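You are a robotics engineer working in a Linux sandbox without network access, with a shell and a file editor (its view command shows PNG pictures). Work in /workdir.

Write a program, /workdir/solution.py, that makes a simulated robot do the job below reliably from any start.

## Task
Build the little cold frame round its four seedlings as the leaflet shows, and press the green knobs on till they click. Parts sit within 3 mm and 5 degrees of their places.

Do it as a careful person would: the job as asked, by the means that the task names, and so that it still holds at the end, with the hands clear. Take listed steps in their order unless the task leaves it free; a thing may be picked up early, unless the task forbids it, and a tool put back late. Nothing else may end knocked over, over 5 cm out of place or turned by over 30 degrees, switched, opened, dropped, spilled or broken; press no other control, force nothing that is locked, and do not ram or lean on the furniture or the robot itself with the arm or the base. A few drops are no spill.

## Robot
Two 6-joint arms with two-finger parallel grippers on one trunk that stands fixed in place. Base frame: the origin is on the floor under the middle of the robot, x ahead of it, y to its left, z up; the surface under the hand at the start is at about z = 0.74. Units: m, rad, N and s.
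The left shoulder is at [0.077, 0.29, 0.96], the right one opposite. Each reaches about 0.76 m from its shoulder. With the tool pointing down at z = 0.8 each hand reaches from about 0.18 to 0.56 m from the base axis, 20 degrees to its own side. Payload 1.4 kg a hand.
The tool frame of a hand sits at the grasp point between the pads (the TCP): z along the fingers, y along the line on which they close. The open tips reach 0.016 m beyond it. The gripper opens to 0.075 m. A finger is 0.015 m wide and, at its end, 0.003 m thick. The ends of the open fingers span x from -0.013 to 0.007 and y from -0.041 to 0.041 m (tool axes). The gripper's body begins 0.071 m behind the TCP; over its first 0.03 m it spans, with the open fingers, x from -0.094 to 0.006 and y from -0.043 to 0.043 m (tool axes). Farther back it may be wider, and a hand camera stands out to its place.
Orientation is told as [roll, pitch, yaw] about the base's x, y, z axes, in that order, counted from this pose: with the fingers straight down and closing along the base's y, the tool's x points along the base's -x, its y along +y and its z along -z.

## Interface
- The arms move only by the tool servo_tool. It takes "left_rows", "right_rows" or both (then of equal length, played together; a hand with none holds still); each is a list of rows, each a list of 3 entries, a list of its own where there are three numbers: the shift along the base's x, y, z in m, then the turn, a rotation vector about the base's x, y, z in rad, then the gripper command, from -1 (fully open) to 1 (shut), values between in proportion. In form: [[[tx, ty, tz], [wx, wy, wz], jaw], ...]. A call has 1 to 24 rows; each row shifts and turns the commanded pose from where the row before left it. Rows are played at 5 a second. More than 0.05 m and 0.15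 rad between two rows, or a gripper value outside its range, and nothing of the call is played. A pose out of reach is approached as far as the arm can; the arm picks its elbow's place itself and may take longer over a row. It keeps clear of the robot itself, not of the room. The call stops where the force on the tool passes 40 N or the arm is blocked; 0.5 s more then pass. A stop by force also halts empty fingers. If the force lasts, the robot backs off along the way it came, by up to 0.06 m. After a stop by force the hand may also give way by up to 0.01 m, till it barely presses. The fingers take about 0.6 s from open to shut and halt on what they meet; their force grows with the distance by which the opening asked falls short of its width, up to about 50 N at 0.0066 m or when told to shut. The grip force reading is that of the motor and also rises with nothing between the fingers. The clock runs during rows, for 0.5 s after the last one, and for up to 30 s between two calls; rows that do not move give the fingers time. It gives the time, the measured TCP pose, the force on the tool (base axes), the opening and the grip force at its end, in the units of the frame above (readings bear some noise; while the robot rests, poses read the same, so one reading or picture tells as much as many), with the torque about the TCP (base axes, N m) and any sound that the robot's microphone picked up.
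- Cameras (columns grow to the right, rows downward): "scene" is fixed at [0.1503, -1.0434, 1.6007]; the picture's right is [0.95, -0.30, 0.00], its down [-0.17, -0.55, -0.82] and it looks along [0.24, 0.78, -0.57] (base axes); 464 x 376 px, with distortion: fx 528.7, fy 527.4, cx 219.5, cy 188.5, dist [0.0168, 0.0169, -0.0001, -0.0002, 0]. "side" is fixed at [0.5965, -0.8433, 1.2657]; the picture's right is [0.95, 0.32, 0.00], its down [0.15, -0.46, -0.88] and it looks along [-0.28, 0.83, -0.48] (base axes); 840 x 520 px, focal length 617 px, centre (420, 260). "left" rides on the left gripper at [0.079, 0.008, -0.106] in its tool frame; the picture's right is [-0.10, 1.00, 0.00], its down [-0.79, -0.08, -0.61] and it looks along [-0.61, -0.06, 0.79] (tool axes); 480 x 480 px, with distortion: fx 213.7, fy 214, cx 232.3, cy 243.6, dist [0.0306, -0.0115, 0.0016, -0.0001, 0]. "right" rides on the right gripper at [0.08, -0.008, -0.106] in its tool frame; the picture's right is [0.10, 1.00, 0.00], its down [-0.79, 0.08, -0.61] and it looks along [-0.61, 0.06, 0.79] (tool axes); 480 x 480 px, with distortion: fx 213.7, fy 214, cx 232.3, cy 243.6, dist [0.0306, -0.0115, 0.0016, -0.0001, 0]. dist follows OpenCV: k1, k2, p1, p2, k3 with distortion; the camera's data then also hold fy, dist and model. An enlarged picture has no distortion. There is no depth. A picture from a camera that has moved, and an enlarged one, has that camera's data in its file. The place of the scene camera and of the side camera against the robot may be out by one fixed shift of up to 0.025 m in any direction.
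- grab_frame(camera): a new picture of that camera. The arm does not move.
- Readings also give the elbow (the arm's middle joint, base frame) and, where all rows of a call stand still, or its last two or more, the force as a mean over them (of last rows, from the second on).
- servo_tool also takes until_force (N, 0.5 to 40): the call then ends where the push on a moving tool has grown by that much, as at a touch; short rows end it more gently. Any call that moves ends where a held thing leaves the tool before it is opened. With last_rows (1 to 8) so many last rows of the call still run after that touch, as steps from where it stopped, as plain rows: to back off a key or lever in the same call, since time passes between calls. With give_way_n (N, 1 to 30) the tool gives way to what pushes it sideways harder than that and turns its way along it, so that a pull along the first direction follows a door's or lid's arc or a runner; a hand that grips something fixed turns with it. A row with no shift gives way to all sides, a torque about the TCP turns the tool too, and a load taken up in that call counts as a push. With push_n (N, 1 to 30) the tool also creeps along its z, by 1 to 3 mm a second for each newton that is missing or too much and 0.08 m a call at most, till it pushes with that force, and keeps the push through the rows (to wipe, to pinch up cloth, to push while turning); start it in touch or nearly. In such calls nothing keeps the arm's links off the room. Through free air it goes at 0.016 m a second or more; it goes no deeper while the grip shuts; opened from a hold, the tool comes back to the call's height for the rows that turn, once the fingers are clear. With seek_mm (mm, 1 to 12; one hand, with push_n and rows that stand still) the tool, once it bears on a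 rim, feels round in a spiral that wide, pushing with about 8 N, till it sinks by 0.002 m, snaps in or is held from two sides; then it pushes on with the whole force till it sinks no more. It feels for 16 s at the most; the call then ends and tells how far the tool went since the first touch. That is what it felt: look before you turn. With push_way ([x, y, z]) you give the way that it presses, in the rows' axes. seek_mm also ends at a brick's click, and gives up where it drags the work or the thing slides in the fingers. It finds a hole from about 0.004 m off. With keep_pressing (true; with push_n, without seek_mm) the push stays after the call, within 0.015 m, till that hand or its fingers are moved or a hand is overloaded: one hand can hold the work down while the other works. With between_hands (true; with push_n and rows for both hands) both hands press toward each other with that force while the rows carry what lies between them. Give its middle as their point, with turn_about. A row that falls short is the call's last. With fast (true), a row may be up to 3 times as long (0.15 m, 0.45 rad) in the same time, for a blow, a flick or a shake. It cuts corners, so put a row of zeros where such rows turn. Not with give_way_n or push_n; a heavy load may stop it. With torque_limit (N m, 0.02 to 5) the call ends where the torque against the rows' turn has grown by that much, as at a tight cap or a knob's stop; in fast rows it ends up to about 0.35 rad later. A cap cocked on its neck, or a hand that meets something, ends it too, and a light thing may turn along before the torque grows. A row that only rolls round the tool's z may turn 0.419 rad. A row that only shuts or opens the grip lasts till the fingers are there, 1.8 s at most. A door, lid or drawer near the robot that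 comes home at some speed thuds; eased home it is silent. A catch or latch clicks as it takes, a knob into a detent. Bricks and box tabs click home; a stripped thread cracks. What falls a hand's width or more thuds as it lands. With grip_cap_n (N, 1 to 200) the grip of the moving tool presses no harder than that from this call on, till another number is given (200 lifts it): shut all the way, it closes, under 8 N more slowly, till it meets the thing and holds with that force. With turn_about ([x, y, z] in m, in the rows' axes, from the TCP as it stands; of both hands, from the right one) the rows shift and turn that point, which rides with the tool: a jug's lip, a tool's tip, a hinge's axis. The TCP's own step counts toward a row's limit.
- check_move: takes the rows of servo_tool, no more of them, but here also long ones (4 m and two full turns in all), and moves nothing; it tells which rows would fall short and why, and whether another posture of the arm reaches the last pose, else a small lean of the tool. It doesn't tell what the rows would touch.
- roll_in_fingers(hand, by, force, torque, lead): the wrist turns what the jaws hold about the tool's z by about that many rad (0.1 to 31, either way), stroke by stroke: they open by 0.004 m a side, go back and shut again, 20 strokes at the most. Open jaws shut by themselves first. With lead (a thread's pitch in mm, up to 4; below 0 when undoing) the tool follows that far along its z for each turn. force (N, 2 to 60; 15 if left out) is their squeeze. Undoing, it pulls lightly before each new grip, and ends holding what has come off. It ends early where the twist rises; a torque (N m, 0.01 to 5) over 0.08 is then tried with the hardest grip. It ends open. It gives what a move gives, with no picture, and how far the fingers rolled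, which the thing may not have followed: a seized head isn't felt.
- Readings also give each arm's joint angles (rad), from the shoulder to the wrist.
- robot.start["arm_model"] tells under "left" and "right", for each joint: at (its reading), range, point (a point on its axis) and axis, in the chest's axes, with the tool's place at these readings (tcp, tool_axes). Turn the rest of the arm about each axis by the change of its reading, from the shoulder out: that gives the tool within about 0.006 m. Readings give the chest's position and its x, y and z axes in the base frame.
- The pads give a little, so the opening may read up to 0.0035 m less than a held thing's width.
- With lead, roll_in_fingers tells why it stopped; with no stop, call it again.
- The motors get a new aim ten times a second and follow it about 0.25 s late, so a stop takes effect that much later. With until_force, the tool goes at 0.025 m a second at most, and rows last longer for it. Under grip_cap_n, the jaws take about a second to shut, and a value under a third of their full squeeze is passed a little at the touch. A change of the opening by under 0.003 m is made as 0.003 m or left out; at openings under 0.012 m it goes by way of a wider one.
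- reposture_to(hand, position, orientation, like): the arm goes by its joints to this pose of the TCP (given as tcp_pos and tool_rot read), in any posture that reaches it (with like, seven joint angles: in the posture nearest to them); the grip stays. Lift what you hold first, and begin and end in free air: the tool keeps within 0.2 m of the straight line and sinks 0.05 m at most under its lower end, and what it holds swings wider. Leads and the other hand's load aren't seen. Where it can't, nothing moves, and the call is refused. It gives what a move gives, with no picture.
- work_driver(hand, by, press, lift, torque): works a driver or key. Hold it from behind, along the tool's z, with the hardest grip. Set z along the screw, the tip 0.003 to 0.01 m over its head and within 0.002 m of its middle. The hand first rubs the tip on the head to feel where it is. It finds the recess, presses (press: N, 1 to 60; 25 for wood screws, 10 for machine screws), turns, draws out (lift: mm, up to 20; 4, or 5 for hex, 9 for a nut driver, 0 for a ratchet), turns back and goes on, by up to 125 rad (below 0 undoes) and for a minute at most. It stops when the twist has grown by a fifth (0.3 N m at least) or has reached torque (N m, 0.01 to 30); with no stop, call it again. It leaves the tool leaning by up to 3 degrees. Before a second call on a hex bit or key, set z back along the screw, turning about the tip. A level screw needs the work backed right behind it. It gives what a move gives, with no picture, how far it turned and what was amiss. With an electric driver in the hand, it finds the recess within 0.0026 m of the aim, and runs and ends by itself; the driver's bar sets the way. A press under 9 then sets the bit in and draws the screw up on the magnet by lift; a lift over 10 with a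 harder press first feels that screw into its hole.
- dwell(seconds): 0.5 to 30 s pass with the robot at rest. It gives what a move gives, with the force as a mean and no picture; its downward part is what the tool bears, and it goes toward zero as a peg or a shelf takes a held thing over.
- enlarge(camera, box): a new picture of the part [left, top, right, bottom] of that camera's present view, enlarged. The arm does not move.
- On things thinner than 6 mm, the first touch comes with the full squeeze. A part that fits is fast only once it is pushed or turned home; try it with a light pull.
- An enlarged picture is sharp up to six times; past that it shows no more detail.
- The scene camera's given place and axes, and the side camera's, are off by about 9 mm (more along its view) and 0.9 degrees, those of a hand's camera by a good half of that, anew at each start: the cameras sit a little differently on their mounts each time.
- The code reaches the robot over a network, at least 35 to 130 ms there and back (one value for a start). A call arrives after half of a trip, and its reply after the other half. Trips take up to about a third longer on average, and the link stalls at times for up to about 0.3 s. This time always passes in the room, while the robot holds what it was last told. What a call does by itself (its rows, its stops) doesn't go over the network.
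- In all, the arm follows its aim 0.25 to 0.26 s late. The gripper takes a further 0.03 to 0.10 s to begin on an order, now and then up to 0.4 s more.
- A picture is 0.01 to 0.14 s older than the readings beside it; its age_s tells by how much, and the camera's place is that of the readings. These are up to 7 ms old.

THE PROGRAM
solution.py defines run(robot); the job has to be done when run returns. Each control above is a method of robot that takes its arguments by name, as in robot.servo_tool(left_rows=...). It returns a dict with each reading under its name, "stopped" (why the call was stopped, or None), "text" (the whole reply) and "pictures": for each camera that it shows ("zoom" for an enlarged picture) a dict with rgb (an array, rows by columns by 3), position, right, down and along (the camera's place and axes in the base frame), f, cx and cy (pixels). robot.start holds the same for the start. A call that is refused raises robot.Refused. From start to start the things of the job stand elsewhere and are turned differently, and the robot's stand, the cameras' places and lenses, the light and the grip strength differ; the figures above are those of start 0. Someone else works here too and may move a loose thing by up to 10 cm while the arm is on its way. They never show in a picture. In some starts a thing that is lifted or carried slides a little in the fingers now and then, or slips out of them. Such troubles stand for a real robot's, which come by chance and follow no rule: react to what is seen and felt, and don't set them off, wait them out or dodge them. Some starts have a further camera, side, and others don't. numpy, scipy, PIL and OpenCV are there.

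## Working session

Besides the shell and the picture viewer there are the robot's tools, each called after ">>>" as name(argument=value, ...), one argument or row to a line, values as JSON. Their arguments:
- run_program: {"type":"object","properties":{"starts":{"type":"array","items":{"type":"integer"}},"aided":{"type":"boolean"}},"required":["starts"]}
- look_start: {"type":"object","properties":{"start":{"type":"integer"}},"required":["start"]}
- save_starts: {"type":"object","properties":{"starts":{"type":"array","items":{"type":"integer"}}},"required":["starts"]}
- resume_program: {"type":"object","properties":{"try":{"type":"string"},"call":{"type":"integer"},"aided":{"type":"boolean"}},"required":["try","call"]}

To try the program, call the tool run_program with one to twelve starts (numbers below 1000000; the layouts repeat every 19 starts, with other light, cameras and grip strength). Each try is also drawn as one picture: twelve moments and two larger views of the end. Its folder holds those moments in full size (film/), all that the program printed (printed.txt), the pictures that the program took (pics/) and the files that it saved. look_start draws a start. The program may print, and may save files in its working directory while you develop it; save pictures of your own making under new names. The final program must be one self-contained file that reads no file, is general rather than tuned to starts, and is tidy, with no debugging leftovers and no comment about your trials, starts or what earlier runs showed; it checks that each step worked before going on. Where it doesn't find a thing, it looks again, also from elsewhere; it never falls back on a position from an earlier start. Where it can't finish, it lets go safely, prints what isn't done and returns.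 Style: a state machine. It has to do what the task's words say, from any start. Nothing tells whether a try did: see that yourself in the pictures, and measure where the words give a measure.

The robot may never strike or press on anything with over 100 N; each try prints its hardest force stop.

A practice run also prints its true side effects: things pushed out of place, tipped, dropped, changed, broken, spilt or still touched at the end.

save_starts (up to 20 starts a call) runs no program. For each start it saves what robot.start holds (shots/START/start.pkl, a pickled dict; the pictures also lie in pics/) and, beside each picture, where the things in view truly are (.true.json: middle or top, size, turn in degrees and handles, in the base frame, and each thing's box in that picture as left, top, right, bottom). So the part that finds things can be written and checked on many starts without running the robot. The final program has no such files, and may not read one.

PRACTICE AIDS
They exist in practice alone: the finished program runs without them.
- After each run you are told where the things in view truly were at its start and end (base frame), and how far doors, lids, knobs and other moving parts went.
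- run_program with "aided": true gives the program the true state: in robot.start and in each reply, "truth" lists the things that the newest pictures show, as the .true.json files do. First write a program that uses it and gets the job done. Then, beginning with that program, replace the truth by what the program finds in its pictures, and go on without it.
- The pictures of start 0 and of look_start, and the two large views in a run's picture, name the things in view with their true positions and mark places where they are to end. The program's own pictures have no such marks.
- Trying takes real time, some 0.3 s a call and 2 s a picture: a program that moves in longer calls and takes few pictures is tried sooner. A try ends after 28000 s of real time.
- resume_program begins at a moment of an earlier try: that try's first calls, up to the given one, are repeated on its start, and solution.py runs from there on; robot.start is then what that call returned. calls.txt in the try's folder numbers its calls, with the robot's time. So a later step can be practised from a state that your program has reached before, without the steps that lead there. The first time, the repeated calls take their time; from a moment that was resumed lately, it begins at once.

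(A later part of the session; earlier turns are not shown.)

```bash
cd /workdir/src; cat d_arm.py
```

```text
from c_vision import *

# ----------------------------------------------------------------------------
# The arms: kinematics, solids and motion.
# ----------------------------------------------------------------------------

UPPER_ARM, FOREARM, WRIST, ELBOW_BEND = 0.264, 0.2522, 0.0739, 0.2402
FINGER_TIP = shift(0.044, 0, 0.1664)
LOWER = np.array([-2.583, -1.536, 0.035, -1.536, 0.035, -2.059])
UPPER = np.array([3.019, 2.059, 3.054, 1.536, 3.107, 2.059])
DOWN = turn('y', np.pi)
SHOULDER = shift(z=0.96)
OPEN = 0.075
STIFFNESS = np.array([300, 330, 400, 23, 23, 15])

FINGER_SECTIONS = [((-8, 7), 3, 16), ((-23, 8), 5, -2), ((-40, 10), 8, -20), ((-58, 11), 14, -35),
                   ((-92, 13), 18, -49), ((-92, 13), 18, -62)]
FINGER = Shape([np.vstack([grid(x, (0, y), [z]) for x, y, z in pair]) for pair in zip(FINGER_SECTIONS, FINGER_SECTIONS[1:])], spacing=7)
FINGER_EDGES = Shape([block(1, 1, (-61, -60))],
                     [line((5.95, 2.88, 13), (5.9, 5.6, -2), ANY, 1), line((3, 0, 14.2), (-4, 0, 14.2), ANY, 1),
                      line((-7.14, 0, 12), (-17.8, 0, 0), ANY, 1), line((4.55, 1.2, 16), (4.55, 1.9, 16), ANY, 0.15)])
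PALM = Shape([block((-94, 12), 48, (-95, -53)), drum((-190, 31), (-95, 31), x=-44), block((-14, 70), 12, (-112, -100)),
              carry(shift(79, 0, -106) @ turn('y', -0.66), block(12, 20, 12))], spacing=14)
HAND_CORNERS = np.vstack(FINGER.solids + PALM.solids)
HAND_CORNERS = HAND_CORNERS[ConvexHull(HAND_CORNERS).vertices]
LINKS = [Shape([block(40, 40, (-40, 300))], spacing=40), Shape([block(42, 36, (-30, 280))], spacing=25),
         Shape([block((-92, 36), 36, (-30, 108))], spacing=20)]


def chain(side, joints):
    """Poses of the upper arm, the forearm, the wrist and the tool. The side is 1 on the right and -1 on the left."""
    q = np.moveaxis(joints, -1, 0)
    upper = shift(0.06, -0.3 * side) @ SHOULDER @ turn('z', side * q[0]) @ shift(0.02) @ turn('y', q[1])
    fore = upper @ shift(z=UPPER_ARM) @ turn('y', q[2] - ELBOW_BEND)
    wrist = fore @ shift(z=FOREARM) @ turn('y', q[3] + ELBOW_BEND)
    return upper, fore, wrist, wrist @ shift(z=WRIST) @ turn('x', side * (q[4] - np.pi / 2)) @ turn('z', side * q[5]) @ FINGER_TIP


def solve(side, tool):
    """Joint angles for a pose of the tool, and by how much the arm could stretch farther."""
    hand = inverse(shift(0.06, -0.3 * side) @ SHOULDER) @ tool @ inverse(FINGER_TIP)
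    swing = np.arctan2(hand[..., 1, 3], hand[..., 0, 3])
    hand = turn('z', -swing) @ hand
    sway, pitch = -np.arcsin(hand[..., 1, 2].clip(-1, 1)), np.arctan2(hand[..., 0, 2], hand[..., 2, 2]) % (2 * np.pi)
    roll = heading(turn('x', -sway) @ turn('y', -pitch) @ hand)
    out, up = hand[..., 0, 3] - 0.02 - WRIST * np.sin(pitch), hand[..., 2, 3] - WRIST * np.cos(pitch)
    span = np.hypot(out, up)
    elbow = np.arccos(((span ** 2 - UPPER_ARM ** 2 - FOREARM ** 2) / (2 * UPPER_ARM * FOREARM)).clip(-1, 1))
    lift = np.arctan2(out, up) - np.arctan2(FOREARM * np.sin(elbow), UPPER_ARM + FOREARM * np.cos(elbow))
    joints = [side * swing, lift, elbow + ELBOW_BEND, pitch - lift - elbow - ELBOW_BEND, side * sway + np.pi / 2, side * roll]
    return np.stack(joints, -1), UPPER_ARM + FOREARM - span


def hand_pose(point, bearing, tilt):
    """The tool at the point, leaning from the vertical so that the fingers point toward the bearing."""
    return shift(*np.moveaxis(np.asarray(point), -1, 0)) @ turn('z', bearing) @ turn('y', -tilt) @ DOWN


def finger_poses(opening):
    return shift(y=opening / 2), shift(y=-opening / 2) @ np.diag([1.0, -1.0, 1.0, 1.0])


STAND = Thing('stand', np.eye(4), shape=Shape([block((-170, 167), 440, (810, 862)), block((-75, 0), 40, (860, 1600)),
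                                               block((10, 110), (250, 350), (860, 1000)),
                                               block((10, 110), (-350, -250), (860, 1000))], spacing=200))

# What the readings leave out: joint offsets, the joints' give under the hand's weight, the seat of the
# camera, a steady shift of the hand, and the tilt of the arm's mount.
OFFSETS, GIVE, CAMERA_SEAT, HAND_SHIFT, ARM_TILT = slice(0, 6), slice(6, 10), slice(10, 16), slice(16, 19), slice(19, 21)
ERROR_SIZES = np.array([0.02, 0.02, 0.02, 0.05, 0.025, 0.035] + [0.012, 0.012, 0.02, 0.04] + [0.004, 0.004, 0.009] + [0.008] * 3
                       + [0.015, 0.007, 0.01] + [0.01, 0.01])
USUAL_GIVE = np.array([0.018, 0.004, 0.03, 0.07])
ELBOW_PLAY = 0.13


def shifted(side, joints, step):
    """The joints with the hand shifted by a small step. A nearly stretched elbow follows only part of the way."""
    moved = solve(side, shift(*step) @ chain(side, joints)[3])[0]
    bending = (moved - joints)[..., 2:3]
    return moved + (bending - bending.clip(-ELBOW_PLAY, ELBOW_PLAY)) * (0, 0.5, -1, 0.5, 0, 0)


def levers(side, joints):
    """How far the hand's weight hangs out from each of the four joints that bear it."""
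    upper, fore, wrist, tool = chain(side, joints)
    weight = (tool @ shift(-0.04, 0, -0.1))[..., :3, 3]
    pivots = [(upper, 1), (fore, 1), (wrist, 1), (wrist @ shift(z=WRIST), 0)]
    return np.stack([np.cross(pose[..., :3, axis], weight - pose[..., :3, 3])[..., 2] * (-1 if axis else -side)
                     for pose, axis in pivots], -1)


class Hand(Node):
    """Where the tool is, and how far it may be off from there: the farther, the more the elbow is stretched."""

    def __init__(self, pose, elbow):
        super().__init__(pose)
        self.doubt = (1 + 2.5 * ramp(elbow, 0.9, 0.45)) * spread(1.5, 1.5, 1.0, 0.3, 0.3, 0.3, about=shift(0.05, 0, -0.1))


class Arm:
    """One arm. Joints and poses are the true ones, as far as the calibration knows, unless named as read.

    The hand is a node at the tool, made anew after each move; views and the held thing ride on it.
    """

    def __init__(self, robot, name):
        self.robot, self.name, self.side = robot, name, 1 if name == 'right' else -1
        self.reading, self.errors = robot.start, np.zeros(len(ERROR_SIZES))
        self.lens = {key: robot.start['pictures'][name][key] for key in ('f', 'cx', 'cy')}
        self.size = robot.start['pictures'][name]['rgb'].shape[0]
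        self.first_joints = self.read_joints()
        self.given_mount = inverse(chain(self.side, self.first_joints)[3]) @ camera_pose(robot.start['pictures'][name])
        self.opening, self.table_colour, self.held, self.heard = self.read('width'), None, None, ''
        self.postures = self.sample_postures()
        self.renew_hand()

    def read(self, key):
        return self.reading[f'{self.name}_{key}']

    def read_joints(self):
        return np.delete(self.read('joint angles'), 2)

    def bend(self, joints, errors):
        sag = levers(self.side, joints) * (USUAL_GIVE + errors[GIVE])
        return errors[OFFSETS] + np.insert(sag, [0, 4], 0, axis=-1)

    def true_joints(self, read_joints, errors):
        joints = shifted(self.side, read_joints, errors[HAND_SHIFT])
        return joints + self.bend(joints, errors)

    @staticmethod
    def seat(errors):
        return SHOULDER @ twist([0, 0, 0, *errors[ARM_TILT], 0]) @ inverse(SHOULDER)

    def tool_at(self, read_joints, errors):
        return self.seat(errors) @ chain(self.side, self.true_joints(read_joints, errors))[3]

    def mount_at(self, errors):
        return self.given_mount @ twist(errors[CAMERA_SEAT])

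    @property
    def joints(self):
        return self.true_joints(self.read_joints(), self.errors)

    @property
    def mount(self):
        return self.mount_at(self.errors)

    def renew_hand(self):
        self.hand = Hand(self.frames(self.joints)[3], self.joints[2])
        if self.held:
            self.held.parent = self.hand

    def frames(self, joints):
        return [self.seat(self.errors) @ pose for pose in chain(self.side, joints)]

    def as_read(self, joints):
        return shifted(self.side, joints - self.bend(joints - self.errors[OFFSETS], self.errors), -self.errors[HAND_SHIFT])

    def slack(self, joints):
        """The least angle left to a joint's stop or to the stretched elbow."""
        aims = np.stack([self.as_read(joints), joints - self.errors[OFFSETS]])
        return np.minimum(np.minimum(aims - LOWER, UPPER - aims).min(-1), (aims[..., 2] - ELBOW_BEND) / 2 - 0.08).min(0)

    def posture(self, tool):
        """Joints for a pose of the tool, and their slack, which is below 0 where the pose is out of reach."""
        joints, spare = solve(self.side, inverse(self.seat(self.errors)) @ tool)
        return joints, np.where(spare > 0, self.slack(joints), spare - 0.1)

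    def sample_postures(self):
        """A stock of postures over the table to choose viewpoints from."""
        draw = np.random.default_rng(0).uniform((-1.2, 0.18, 0.83, -2.1, -0.3, -0.6), (1.4, 0.6, 1.16, 2.1, 0.9, 0.6), (40000, 6))
        swing, radius, height, bearing, tilt, sway = draw.T
        swing = swing * self.side
        points = np.stack([0.06 + radius * np.cos(swing), radius * np.sin(swing) - 0.3 * self.side, height], 1)
        joints, slack = self.posture(hand_pose(points, swing + bearing, tilt) @ turn('x', sway))
        return joints[(slack > 0.12) & (joints[:, 2] > 0.85) & (points[:, 0] > 0.22) & (abs(points[:, 1]) < 0.5)]

    def cameras(self, postures):
        return self.frames(postures)[3] @ self.mount

    def in_sight(self, postures, points):
        """For each posture and point: whether the camera has it clear of the fingers, and how far away it is."""
        cameras = self.cameras(postures)
        pixels = project(self.lens, cameras, points)[0] / self.size
        limit = np.clip(0.42 + 0.9 * (abs(pixels[..., 0] - 0.5) - 0.15), 0.42, 0.6)
        shown = (abs(pixels[..., 0] - 0.5) < 0.46) & (pixels[..., 1] > 0.04) & (pixels[..., 1] < limit)
        return shown, norm(points - cameras[:, None, :3, 3])

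    def parts(self, joints=None, opening=None):
        """The fingers, the palm and the links, as things."""
        *links, tool = self.frames(self.joints if joints is None else joints)
        fingers = finger_poses(max(self.read('width'), self.opening) if opening is None else opening)
        return ([Thing('finger', tool @ pose, shape=FINGER) for pose in fingers] + [Thing('palm', tool, shape=PALM)]
                + [Thing('link', pose, shape=shape) for pose, shape in zip(links, LINKS)])

    def servo(self, rows, **options):
        try:
            self.reading = self.robot.servo_tool(**{f'{self.name}_rows': rows}, **options)
        except self.robot.Refused as refusal:
            return str(refusal)
        self.heard += str(self.reading.get('heard') or '')
        self.renew_hand()
        return self.reading['stopped']

    def play(self, steps, speed=1.0, **options):
        """Plays steps of the commanded pose. Tells why the arm stopped, if it did."""
        jaw = float(np.clip(1 - 2 * self.opening / OPEN, -1, 1))
        rows = []
        for step in steps:
            count = int(max(norm(step[:3]) / 0.049, norm(step[3:]) / 0.147) / speed) + 1
            rows += [[(step[:3] / count).tolist(), (step[3:] / count).tolist(), jaw]] * count
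        for first in range(0, len(rows), 24):
            stop = self.servo(rows[first:first + 24], **options)
            if stop:
                return stop
        return None

    def steps_through(self, postures):
        poses = chain(self.side, self.as_read(np.vstack([self.joints, postures])))[3]
        return step_between(poses[:-1], poses[1:])

    def swing(self, legs):
        """Straight moves of the joints from posture to posture, with a short rest between them."""
        stations, postures = [self.joints, *legs], []
        for start, end in zip(stations, stations[1:]):
            path = np.linspace(start, end, 200)
            steps = self.steps_through(path)[1:]
            rows = np.cumsum(np.maximum(norm(steps[:, :3]) / 0.044, norm(steps[:, 3:]) / 0.132))
            cuts = np.searchsorted(rows, np.linspace(0, rows[-1], int(rows[-1]) + 2)[1:-1])
            postures += [*path[cuts + 1], end, end]
        return self.play(self.steps_through(postures[:-1]))

    def glide(self, steps, **options):
        """Straight moves of the hand; each step counts from where it is now."""
        return self.play(self.steps_through(self.posture(stepped(self.frames(self.joints)[3], steps))[0]), 0.6, **options)

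    def bring(self, tool, **options):
        """Takes the hand to a pose near by, sideways before downward, and nudges it till the readings show it there."""
        step = step_between(self.hand.pose, tool)
        goal = stepped(self.frames(self.joints)[3], step)
        stop = self.glide([step * (1, 1, 0, 1, 1, 1), step] if step[2] < -0.01 else [step], **options)
        for _ in range(3):
            step = step_between(self.hand.pose, goal)
            if stop or norm(step * (1, 1, 0.3, 0.06, 0.06, 0.06)) < 0.7 * MM:
                break
            stop = self.glide([step * (0.7, 0.7, 0.4, 0.7, 0.7, 0.7)], **options)
        return stop

    def rise(self, height, **options):
        return self.glide([[0, 0, height, 0, 0, 0]], **options)

    def load(self):
        return self.read('wrist_force')[2]

    def bear(self, force, anchor):
        """Presses straight down with about this force and keeps the hand over the anchor pose.

        Each joint is led by as much as it will give; else the soft wrist would swerve and drag the work along.
        """
        tool = self.frames(self.joints)[3]
        lifts = (self.frames(self.joints + 1e-4 * np.eye(6))[3][:, 2, 3] - tool[2, 3]) / 1e-4
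        lead = np.clip(self.load() - force, -6, 12) * lifts / STIFFNESS
        over = stepped(tool, step_between(tool, anchor) * (0.6, 0.6, 0, 0.6, 0.6, 0.6))
        return self.play([*self.steps_through([self.posture(over)[0] + lead]), *np.zeros((2, 6))], 0.15)

    def snap(self, points, margin):
        """A picture without distortion from the hand's camera, enlarged to the points and a margin in pixels."""
        low, high = np.zeros(2), np.full(2, float(self.size))
        if points is not None:
            pixels = project(self.lens, self.hand.pose @ self.mount, points)[0].clip(0, self.size)
            half = np.clip(np.ptp(pixels, axis=0).max() / 2 + margin, 50, self.size / 2)
            middle = np.clip((pixels.min(0) + pixels.max(0)) / 2, half, self.size - half)
            low, high = middle - half, middle + half
        return self.robot.enlarge(camera=self.name, box=[int(v) for v in (*low, *high)])['pictures']['zoom']

    def grip(self, opening, **options):
        self.opening = opening
        self.play(np.zeros((1, 6)), **options)

    def room(self, joints, obstacles, table=True):
        """How far the hand, the wrist, the forearm and the held thing keep from the obstacles."""
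        parts = self.parts(joints)
        if self.held:
            parts.append(Thing(self.held.kind, parts[2].pose @ self.held.offset))
        return clearance(parts[:3] + parts[4:], obstacles, table)

    def route(self, goal, obstacles, margin=0.015):
        """The shortest chain of straight joint moves to the goal that keeps clear, or None."""
        ends, weights = np.stack([self.joints, goal]), np.array([3, 3, 2, 1.3, 1, 0.7])
        tight = self.room(ends, obstacles)

        def tilt(path):
            return lean(self.frames(path)[3] @ self.held.offset) if self.held else np.zeros(1)

        def clear(path):
            away = norm(self.frames(path)[3][:, None, :3, 3] - self.frames(ends)[3][:, :3, 3])
            needed = np.minimum((tight - 0.002 + 0.2 * (away - 0.015).clip(0, None)).min(1), margin)
            return (self.room(path, obstacles) >= needed) & (tilt(path) < max(25 * DEG, 1.5 * tilt(ends).max()))

        def passable(start, end):
            count = int(norm((end - start) * weights) / 0.1) + 3
            path = np.linspace(start, end, count)
            return all(clear(path[k::4]).all() for k in (2, 0, 1, 3) if k < count)

        if passable(*ends):
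            return [goal]
        random = np.random.default_rng(0)
        lifts = np.array([[0.02], [0.06], [0.12]])
        lifted = np.vstack([*self.posture(shift(z=lifts) @ self.frames(ends)[3])[0], *(ends - lifts[..., None] * (0, 2, 0, 0, 0, 0))])
        for scatter in (0.06, 0.15, 0.3):
            blend = random.uniform(-0.3, 1.3, (150, 1)).clip(0, 1)
            nodes = ends[0] + blend * (ends[1] - ends[0]) + random.normal(0, scatter, (150, 6)) / weights * 2
            nodes[:, 1:3] -= random.uniform(0, 0.25 + scatter, (150, 2)) * (1, 0.5)
            nodes = np.vstack([lifted, nodes])
            nodes = nodes[self.slack(nodes) > 0.02]
            nodes = np.vstack([ends, nodes[clear(nodes)][:60]])
            lengths, checked = norm((nodes[:, None] - nodes) * weights) + 0.5, {(0, 1): False}
            lengths[0, 1] = np.inf
            while len(checked) < 250:
                before = dijkstra(lengths, indices=0, return_predecessors=True)[1]
                order = [1]
                while order[0] > 0:
                    order.insert(0, before[order[0]])
                if order[0] < 0:
                    break
                for leg in zip(order, order[1:]):
                    if leg not in checked:
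                        checked[leg] = passable(*nodes[list(leg)])
                    if not checked[leg]:
                        lengths[leg] = np.inf
                        break
                else:
                    return list(nodes[order[1:]])
        return None
```

```bash
cd /workdir/src; cat g_job.py
```

```text
from f_plan import *

# ----------------------------------------------------------------------------
# The job, as a state machine: each state is a method that returns the next one.
# ----------------------------------------------------------------------------

SETBACKS, PRESSES = 10, 3


class Lost(Trouble):
    """A thing is not where it should be."""

    def __init__(self, thing):
        super().__init__(f'the {thing.kind} is not where it should be', thing)


def is_flat(thing):
    return thing.kind not in ('pot', 'knob', 'lid')


def grip_doubt(thing, size=1.0):
    """How a held thing may lie otherwise between the pads."""
    sway = 0.2 if is_flat(thing) else size
    return spread(2 * size, 0.25, 2 * size, sway, 2 * size, sway, about=inverse(thing.offset))


def seat_doubt(thing):
    """How a thing may stand otherwise where it has been put."""
    return spread(1, 1, 1, 1, 1, 1 * bool(thing.shape.symmetry))


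def straighten(thing):
    """A flat thing lies flat between the pads: takes the rest out of its offset in the hand."""
    if is_flat(thing):
        tool = inverse(thing.offset)
        axis = np.eye(3)[abs(tool[:3, 1]).argmax()]
        axis *= axis @ tool[:3, 1] / abs(axis @ tool[:3, 1])
        thing.offset = inverse(stepped(tool, [*-axis * (axis @ tool[:3, 3]), *np.cross(tool[:3, 1], axis)]))


def foot_misses(thing, goal):
    """For the corners of the thing's foot: the way from where they would be at the goal to where they are."""
    corners = np.vstack(thing.shape.solids)
    foot = corners[corners[:, 2] < corners[:, 2].min() + 1 * MM] * ((1, 1, 1) if thing.shape.symmetry else (0, 0, 1))
    return carry(thing.pose, foot) - carry(goal, foot)


def level_miss(thing, goal):
    return norm(foot_misses(thing, goal)[:, :2]).max()


def sits_on(thing, seat):
    """Whether the thing is in its seat, turned any of the ways that look alike."""
    off, symmetry = inverse(seat.pose) @ thing.pose, thing.shape.symmetry or 1e-6
    turned = (heading(off) + symmetry / 2) % symmetry - symmetry / 2
    return norm(off[:3, 3]) < 3 * MM and np.hypot(lean(off), turned) < 5 * DEG


def has_clicked(arm):
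    return 'snap' in arm.heard or 'click' in arm.heard


class Job(Planner):
    def __init__(self, robot):
        super().__init__(robot)
        self.move, self.origin, self.goal, self.anchor = None, None, None, None
        self.troubles, self.surveys, self.surveyed, self.lost = [], 0, False, []
        self.unpressed, self.clicked = [], set()
        self.unchecked = [['pot'], ['pot', 'post'], ['lid']]

    def run(self):
        state = self.wake
        while state:
            try:
                state = state()
            except Trouble as trouble:
                self.troubles.append(trouble)
                state = self.recover if len(self.troubles) <= SETBACKS else self.give_up

    # Before the building.

    def wake(self):
        """Calibrates each arm by looking at the base from many postures."""
        self.park_both()
        sightings, tips, misfits, self.base = [], {}, np.zeros(0), None
        for arm in self.arms:
            self.find_base(arm)
            for count, _ in enumerate(self.tour(arm, self.varied_postures(arm, 7 + len(self.troubles)))):
                if arm not in tips and (seen := self.sight_fingers(arm)) is not None:
                    tips[arm] = seen
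                view = self.look(arm, self.base.corners(), 25)
                pose = self.sight_base(view)
                if pose is not None:
                    pose = pose @ turn('z', np.pi * (pose[:2, 0] @ self.base.pose[:2, 0] < 0))
                    sightings.append((arm, arm.read_joints(), inverse(view.pose) @ pose))
                if sightings and (count == 1 or count >= 6):
                    misfits = self.calibrate(sightings, tips)
            self.park(arm)
        if len(tips) < 2 or (misfits < 6).sum() < 0.8 * max(14, len(misfits)):
            raise Trouble('the arms are not calibrated')
        self.things.append(self.base)
        self.lay_out_seats()
        return self.survey

    def half_table(self, arm):
        return grid(np.arange(0.24, 0.8, 0.04), np.arange(-0.1, 0.6, 0.04) * -arm.side, [TABLE])

    def find_base(self, arm):
        middle = grid(np.arange(0.3, 0.6, 0.04), np.arange(-0.15, 0.3, 0.04), [TABLE])
        for _ in self.tour(arm, self.cover(arm, middle, 3 + len(self.troubles))):
            pose = self.sight_base(self.look(arm))
            if pose is not None:
                self.base = self.base or Thing('base', upright(pose, TABLE + BOARD * MM))
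                return
        raise Trouble('the base is not to be seen')

    def survey(self):
        """Finds whatever is not known yet, and the holders anew. Each survey looks from more places than the last."""
        self.surveys += 1
        self.park_both()
        views = []
        for arm in self.arms:
            arm.opening = 0.0
            views += [self.look(arm) for _ in self.tour(arm, self.cover(arm, self.half_table(arm), min(3 + self.surveys, 7)))]
            self.park(arm)
        for holder in [self.base] + self.racks():
            self.find_again(holder, views)
        for kind in GREENS:
            spots = Spots(kind, views)
            self.lost += [thing for thing in self.loose(kind) if thing not in self.lost and spots.votes(thing.mark()[None]) < Spots.LEAST]
        for kind in self.missing():
            self.spot(kind, views)
        if self.missing():
            raise Trouble(f'a {self.missing()[0]} is not to be seen')
        for rack in self.racks():
            if len(self.riders(rack)) > 1:
                self.check_rack(rack)
        if self.table is None:
            self.outline_table()
        for thing in list(self.lost):
            if self.seek(thing, views, [other for other in self.things if other not in self.lost]):
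                self.lost.remove(thing)
        if self.lost:
            raise Trouble(f'a {self.lost[0].kind} is not to be found')
        self.surveyed = True
        return self.choose

    # One part after another.

    def choose(self):
        self.move = None
        if not self.surveyed:
            return self.survey
        if any('pop' in arm.heard for arm in self.arms):
            self.unpressed = [seat for seat in self.seats['knob'] if seat.part]
        for arm in self.arms:
            arm.heard = ''
        kind = next((kind for kind in self.seats if self.free_seats(kind)), None)
        if self.unpressed:
            self.move = self.plan_press(self.unpressed[0])
        elif self.unchecked and not any(map(self.free_seats, self.unchecked[0])):
            return self.inspect
        elif kind:
            self.move = (self.plan_righting() or self.plan_freeing() or self.plan_slide(kind) or self.plan_clearing()
                         or self.plan_move(kind))
        return self.grasp if self.move else self.finish

    def reach(self, arm, tool, rise):
        """Takes the hand to a height above the tool pose."""
        postures = arm.posture(shift(z=np.array([0, rise])) @ tool)[0]
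        self.make_way(arm, postures)
        self.travel(arm, postures[1])

    def observe(self, arms, thing, freedom, holder, points, sure):
        return self.match([self.look(arm, points, 25) for arm in arms], thing, freedom, holder, sure)

    def sight(self, arms, thing, size=1.0):
        """Measures a thing that stands on the table or in its holder. Tells whether it is there."""
        return self.observe(arms, thing, size * holder_doubt(thing), thing.parent, thing.corners(), CERTAIN * (size >= 1))[0] >= FOUND

    def grasp(self):
        arm, thing, grasp, seat = self.move
        handling = HANDLING[thing.kind]
        arm.opening = handling_at(thing.kind, thing.pose).opening
        self.reach(arm, standing(thing.pose) @ grasp, handling.lift)
        eyes = [arm]
        if not self.sight(eyes, thing):
            eyes = [arm, self.other(arm)]
            self.watch(eyes[1], thing.corners(), 40 * DEG)
            if not self.sight(eyes, thing):
                raise Lost(thing)
        for _ in range(3):
            arm.bring(standing(thing.pose) @ grasp, until_force=12)
            self.sight(eyes, thing, 0.4)
            miss = norm((standing(thing.pose) @ grasp - arm.hand.pose)[:3, 3] * (1, 1, 0.7))
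            if miss < 1.8 * MM:
                break
        if miss > 6 * MM:
            raise Trouble(f'the {arm.name} hand does not get round the {thing.kind}', thing)
        off = untwist(inverse(arm.hand.pose) @ thing.pose @ grasp)
        arm.grip(0.0, grip_cap_n=handling.squeeze)
        self.check_hold(arm, thing)
        if not isinstance(seat, Seat):
            return self.slide
        if seat in self.unpressed:
            self.anchor = arm.hand.pose
            return self.press
        self.origin, lift = Seat(thing.kind, standing(thing.offset), thing.parent), self.lift(thing)
        thing.parent, thing.offset = arm.hand, twist(off * (1, 0, 1, 1, 1, 1)) @ inverse(grasp)
        arm.held = thing
        self.unseat(thing)
        arm.glide([[0, 0, height, 0, 0, 0] for height in np.linspace(0, lift, int(lift / 0.04) + 2)[1:]])
        return self.carry

    def slide(self):
        arm, handle, _, goal = self.move
        holder = handle.parent or handle
        start, home = holder.pose, self.home(holder)
        self.shifts[holder] += 1
        poses = stepped(start, np.linspace(0, 1, 11)[1:, None] * step_between(start, goal.pose))
        arm.glide(step_between(arm.hand.pose, poses @ inverse(start) @ arm.hand.pose))
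        holder.offset = poses[-2]
        arm.grip(HANDLING[handle.kind].opening)
        arm.rise(HANDLING[handle.kind].lift)
        try:
            if holder is not self.base:
                self.check_rack(holder)
            elif not self.sight([arm], holder, 1.5):
                raise Lost(holder)
        finally:
            self.ways_home[holder] = inverse(holder.pose) @ home
        return self.choose

    def holds(self, arm, thing):
        """Whether the fingers are on the thing. One that is carried may have slid till they hold a narrower part of it."""
        width = HANDLING[thing.kind].width
        return max(1.5 * MM, (0.5 if arm.held else 0.8) * width - 0.5 * MM) < arm.read('width') < width + 2 * MM

    def check_hold(self, arm, thing):
        if not self.holds(arm, thing):
            raise Lost(thing)

    def turn_costs(self, seat, turns):
        """What it costs to bring the part to the seat as it is held, for each of the ways to turn it there."""
        arm, thing = self.move[:2]
        opening = HANDLING[thing.kind].width + 2 * RELEASE_GAP
        return rate(arm, seat.pose @ turns @ inverse(thing.offset), seat.hover, opening, self.fixtures(thing), 0.1)

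    def best_turn(self, seat):
        """How to turn the held part at the seat, or None if the arm can't bring it there."""
        handling = HANDLING[self.move.thing.kind]
        turns = turn('z', np.array(handling.turns) * 2 * np.pi / handling.grasps.shape[1])
        costs = self.turn_costs(seat, turns)
        return Node(turns[costs.argmin()], seat) if np.isfinite(costs.min()) else None

    def carry(self):
        arm, thing, _, seat = self.move
        self.check_hold(arm, thing)
        straighten(thing)
        self.observe([arm], thing, grip_doubt(thing), None, thing.corners(), FOUND)
        self.goal = self.best_turn(seat)
        if not self.goal:
            raise Trouble(f'the {thing.kind} can not be brought to its place as it is held')
        self.reach(arm, self.goal.pose @ inverse(thing.offset), seat.hover)
        if seat.parent:
            self.watch(self.other(arm), self.scene_points(), 35 * DEG)
        return self.insert

    def scene_points(self):
        """Corners of a box around the seat and the part that hangs over it."""
        thing, seat = self.move.thing, self.move.seat
        corners = np.vstack(thing.shape.solids)
        half = np.maximum(abs(corners[:, :2]).max(0) + 0.012, 0.055 if thing.kind == 'knob' else 0.04)
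        return carry(self.goal.pose, block(*half, (-0.01, seat.entry + min(corners[:, 2].max(), 0.05))))

    def measure(self, size=1.0):
        """Measures the part against its seat, with the cameras of both hands. Gives its matching share."""
        arm, thing, _, seat = self.move
        if arm.held:
            self.check_hold(arm, thing)
            straighten(thing)
        freedom = grip_doubt(thing, size) if arm.held else seat_doubt(thing)
        points = np.vstack([self.scene_points(), thing.corners()])
        sure = (CERTAIN if size >= 1 else CONFIRMED) if arm.held else 0.0
        share, holder_share = self.observe(self.arms if seat.parent else [arm], thing, freedom, seat.parent, points, sure)
        if seat.parent and holder_share < FOUND:
            raise Lost(seat.parent)
        return share

    def align(self, offset, tolerance):
        """Brings the held part to an offset from its seat."""
        arm, thing, _, seat = self.move
        for attempt in range(7):
            goal = offset @ self.goal.pose
            poised = norm((thing.pose - goal)[:3, 2]) < 3 * DEG and abs((thing.pose - goal)[2, 3]) < 2 * MM
            if poised and level_miss(thing, goal) < tolerance * (1 + 0.1 * attempt):
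                return
            arm.bring(goal @ inverse(thing.offset), until_force=10)
            self.measure(0.5)

    def height(self):
        """How far the part's foot is above its seat, at the highest."""
        return foot_misses(self.move.thing, self.goal.pose)[:, 2].max()

    def lower(self):
        """Lets the part down, at first only into the mouth of its seat. Tells whether it has gone all the way."""
        arm, thing, _, seat = self.move
        self.anchor = arm.hand.pose
        for level in (max(seat.entry - 7 * MM, -3 * MM), -3 * MM):
            if self.height() > max(level, 0) + 1 * MM:
                if arm.rise(level - self.height(), until_force=8) or self.height() > max(level, 0) + 4.5 * MM:
                    break
        self.measure(0.7)
        if HANDLING[thing.kind].home < self.height() < seat.entry - 3 * MM:
            arm.rise(-3 * MM - self.height(), until_force=10)
            self.measure(0.7)
        return self.height() < HANDLING[thing.kind].home and level_miss(thing, self.goal.pose) < 7 * MM

    def insert(self):
        """Tries the seat till the part goes in, each time a little farther from where the cameras have it."""
        arm, thing, _, seat = self.move
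        self.measure()
        if 'pane' in thing.kind:
            self.align(shift(z=seat.hover), 1.5 * MM)
        for attempt in range(9):
            aside = 0.3 * MM * max(attempt - 1, 0) * np.array([np.cos(2.4 * attempt), np.sin(2.4 * attempt)])
            self.align(shift(*aside, seat.entry + 3 * MM), 1.0 * MM if seat.parent and thing.kind != 'pot' else 1.4 * MM)
            if self.lower():
                return self.press if seat in self.seats['knob'] and not thing.leans() else self.release
            arm.rise(seat.entry + 5 * MM - self.height())
            if attempt % 3 == 2 and seat.parent:
                self.watch(self.other(arm), self.scene_points(), 35 * DEG, anew=True)
            self.measure()
            if np.isinf(self.turn_costs(seat, self.goal.offset[None])):
                break
        raise Trouble(f'the {thing.kind} does not go in')

    def press(self):
        """Pushes the knob down, harder and harder, till it clicks. One that has clicked before may stay silent."""
        arm, seat = self.move.arm, self.move.seat
        for force in (6, 11, 16, 20, 24, 27, 30, 33, 35, 35):
            if has_clicked(arm) or arm.bear(force, self.anchor):
                break
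        for _ in range(5):
            if arm.load() > 3:
                arm.bear(1, self.anchor)
        if has_clicked(arm):
            self.clicked.add(seat)
            self.unpressed = [other for other in self.unpressed if other is not seat]
        elif seat in self.unpressed:
            self.unpressed.remove(seat)
            self.failures.append(self.move)
        return self.release

    def release(self):
        arm, thing, _, seat = self.move
        arm.grip(HANDLING[thing.kind].width + 2 * RELEASE_GAP)
        arm.held = None
        thing.ride(seat.parent)
        arm.rise(min(seat.hover, 0.06))
        return self.choose if seat.part is thing else self.verify

    def verify(self):
        """Checks that the part stays where it was put, from further places before it is taken to be amiss."""
        arm, thing, _, seat = self.move
        final, seen = seat in self.seats[thing.kind], False
        for elevation in (None, 55, 35):
            if elevation:
                self.watch(arm, self.scene_points(), elevation * DEG, anew=True)
            thing.offset = seat.offset @ self.goal.offset
            seen = self.measure() >= CONFIRMED
            if seen and (not final or thing.kind == 'knob' or sits_on(thing, seat)):
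                break
        else:
            raise Trouble(f'the {thing.kind} is not in its place') if seen else Lost(thing)
        if not final:
            return self.choose
        if thing.kind == 'knob' and seat not in self.clicked:
            self.unpressed += [seat] * PRESSES
        seat.part = thing
        if thing.kind == 'frame':
            self.top_out(seat)
        return self.choose

    def inspect(self):
        """Looks a finished step over with both hands. A part that has come out of its place is put in anew."""
        seats = [seat for kind in self.unchecked[0] for seat in self.seats[kind]]
        points = np.vstack([seats[0].parent.corners()] + [seat.part.corners()[::8] for seat in seats])
        for elevation, anew in ((45, False), (65, True)):
            for arm in self.arms:
                self.watch(arm, points, elevation * DEG, anew)
            views = [self.look(arm, points, 25) for arm in self.arms]
            shares = [self.match(views, seat.part, seat_doubt(seat.part), seat.parent)[0] for seat in seats]
            seats = [seat for seat, share in zip(seats, shares) if share < CONFIRMED or not sits_on(seat.part, seat)]
            if not seats:
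                self.unchecked.pop(0)
                return self.choose
        thing = seats[0].part
        self.unseat(thing)
        raise Lost(thing)

    # Setbacks, and the end.

    def refuge(self):
        """Where to put the held part down: as near as can be to where it came from, and not where that has failed."""
        thing = self.move.thing
        failed = [move.seat.pose for move in self.failures if move.thing is thing]

        def effort(stop):
            return norm((stop.pose - self.origin.pose)[:3, 3]) + any(norm((stop.pose - pose)[:3, 3]) < 0.01 for pose in failed)

        return next(filter(self.best_turn, sorted([self.origin] + self.stops(thing), key=effort)[:40]), None)

    def recover(self):
        """Frees the hand, putting a held part down, and has the table surveyed anew."""
        lost, self.surveyed = [self.troubles[-1].thing], False
        if not self.seats:
            return self.wake
        if self.move:
            arm, thing, _, seat = self.move
            self.failures.append(self.move)
            near_seat = norm((thing.pose - seat.pose)[:2, 3]) < 0.02
            arm.grip(arm.opening)
            if arm.held and self.holds(arm, thing):
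                arm.rise(np.clip(seat.pose[2, 3] + seat.hover - thing.pose[2, 3], 0, seat.hover) * near_seat)
                refuge = self.refuge()
                if refuge:
                    self.move = self.move._replace(seat=refuge)
                    return self.carry
            elif arm.held and near_seat:
                return self.release
            lost += [thing] * bool(arm.held)
            self.let_go(arm, thing)
        self.lost = [thing for thing in self.loose(*SEATS) if thing in self.lost + lost]
        return self.choose

    def let_go(self, arm, thing):
        """Opens the hand and takes it clear. A part that it still holds is first let down till it rests."""
        handling = HANDLING[thing.kind]
        if arm.held:
            if self.holds(arm, thing):
                arm.rise(TABLE - thing.corners()[:, 2].min(), until_force=6)
            arm.held, thing.parent, thing.offset = None, self.origin.parent, self.origin.offset
        arm.grip(handling.opening)
        arm.rise(np.clip(0.96 - arm.hand.pose[2, 3], 0, handling.lift))

    def give_up(self):
        print(f'Stopped, since {self.troubles[-1]}.')
        if self.move:
            self.let_go(*self.move[:2])
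        return self.finish

    def finish(self):
        """Takes the hands clear, and tells what is left to do."""
        self.park_both()
        left = [f'{len(self.free_seats(kind))} x {kind}' for kind in self.seats if self.free_seats(kind)]
        if self.unpressed or any(seat.part and seat not in self.clicked for seat in self.seats.get('knob', [])):
            left.append('a knob may be loose')
        if left or not self.seats:
            print(f'Not done: {", ".join(left) or "all of it"}.')
        return None


def run(robot):
    Job(robot).run()
```

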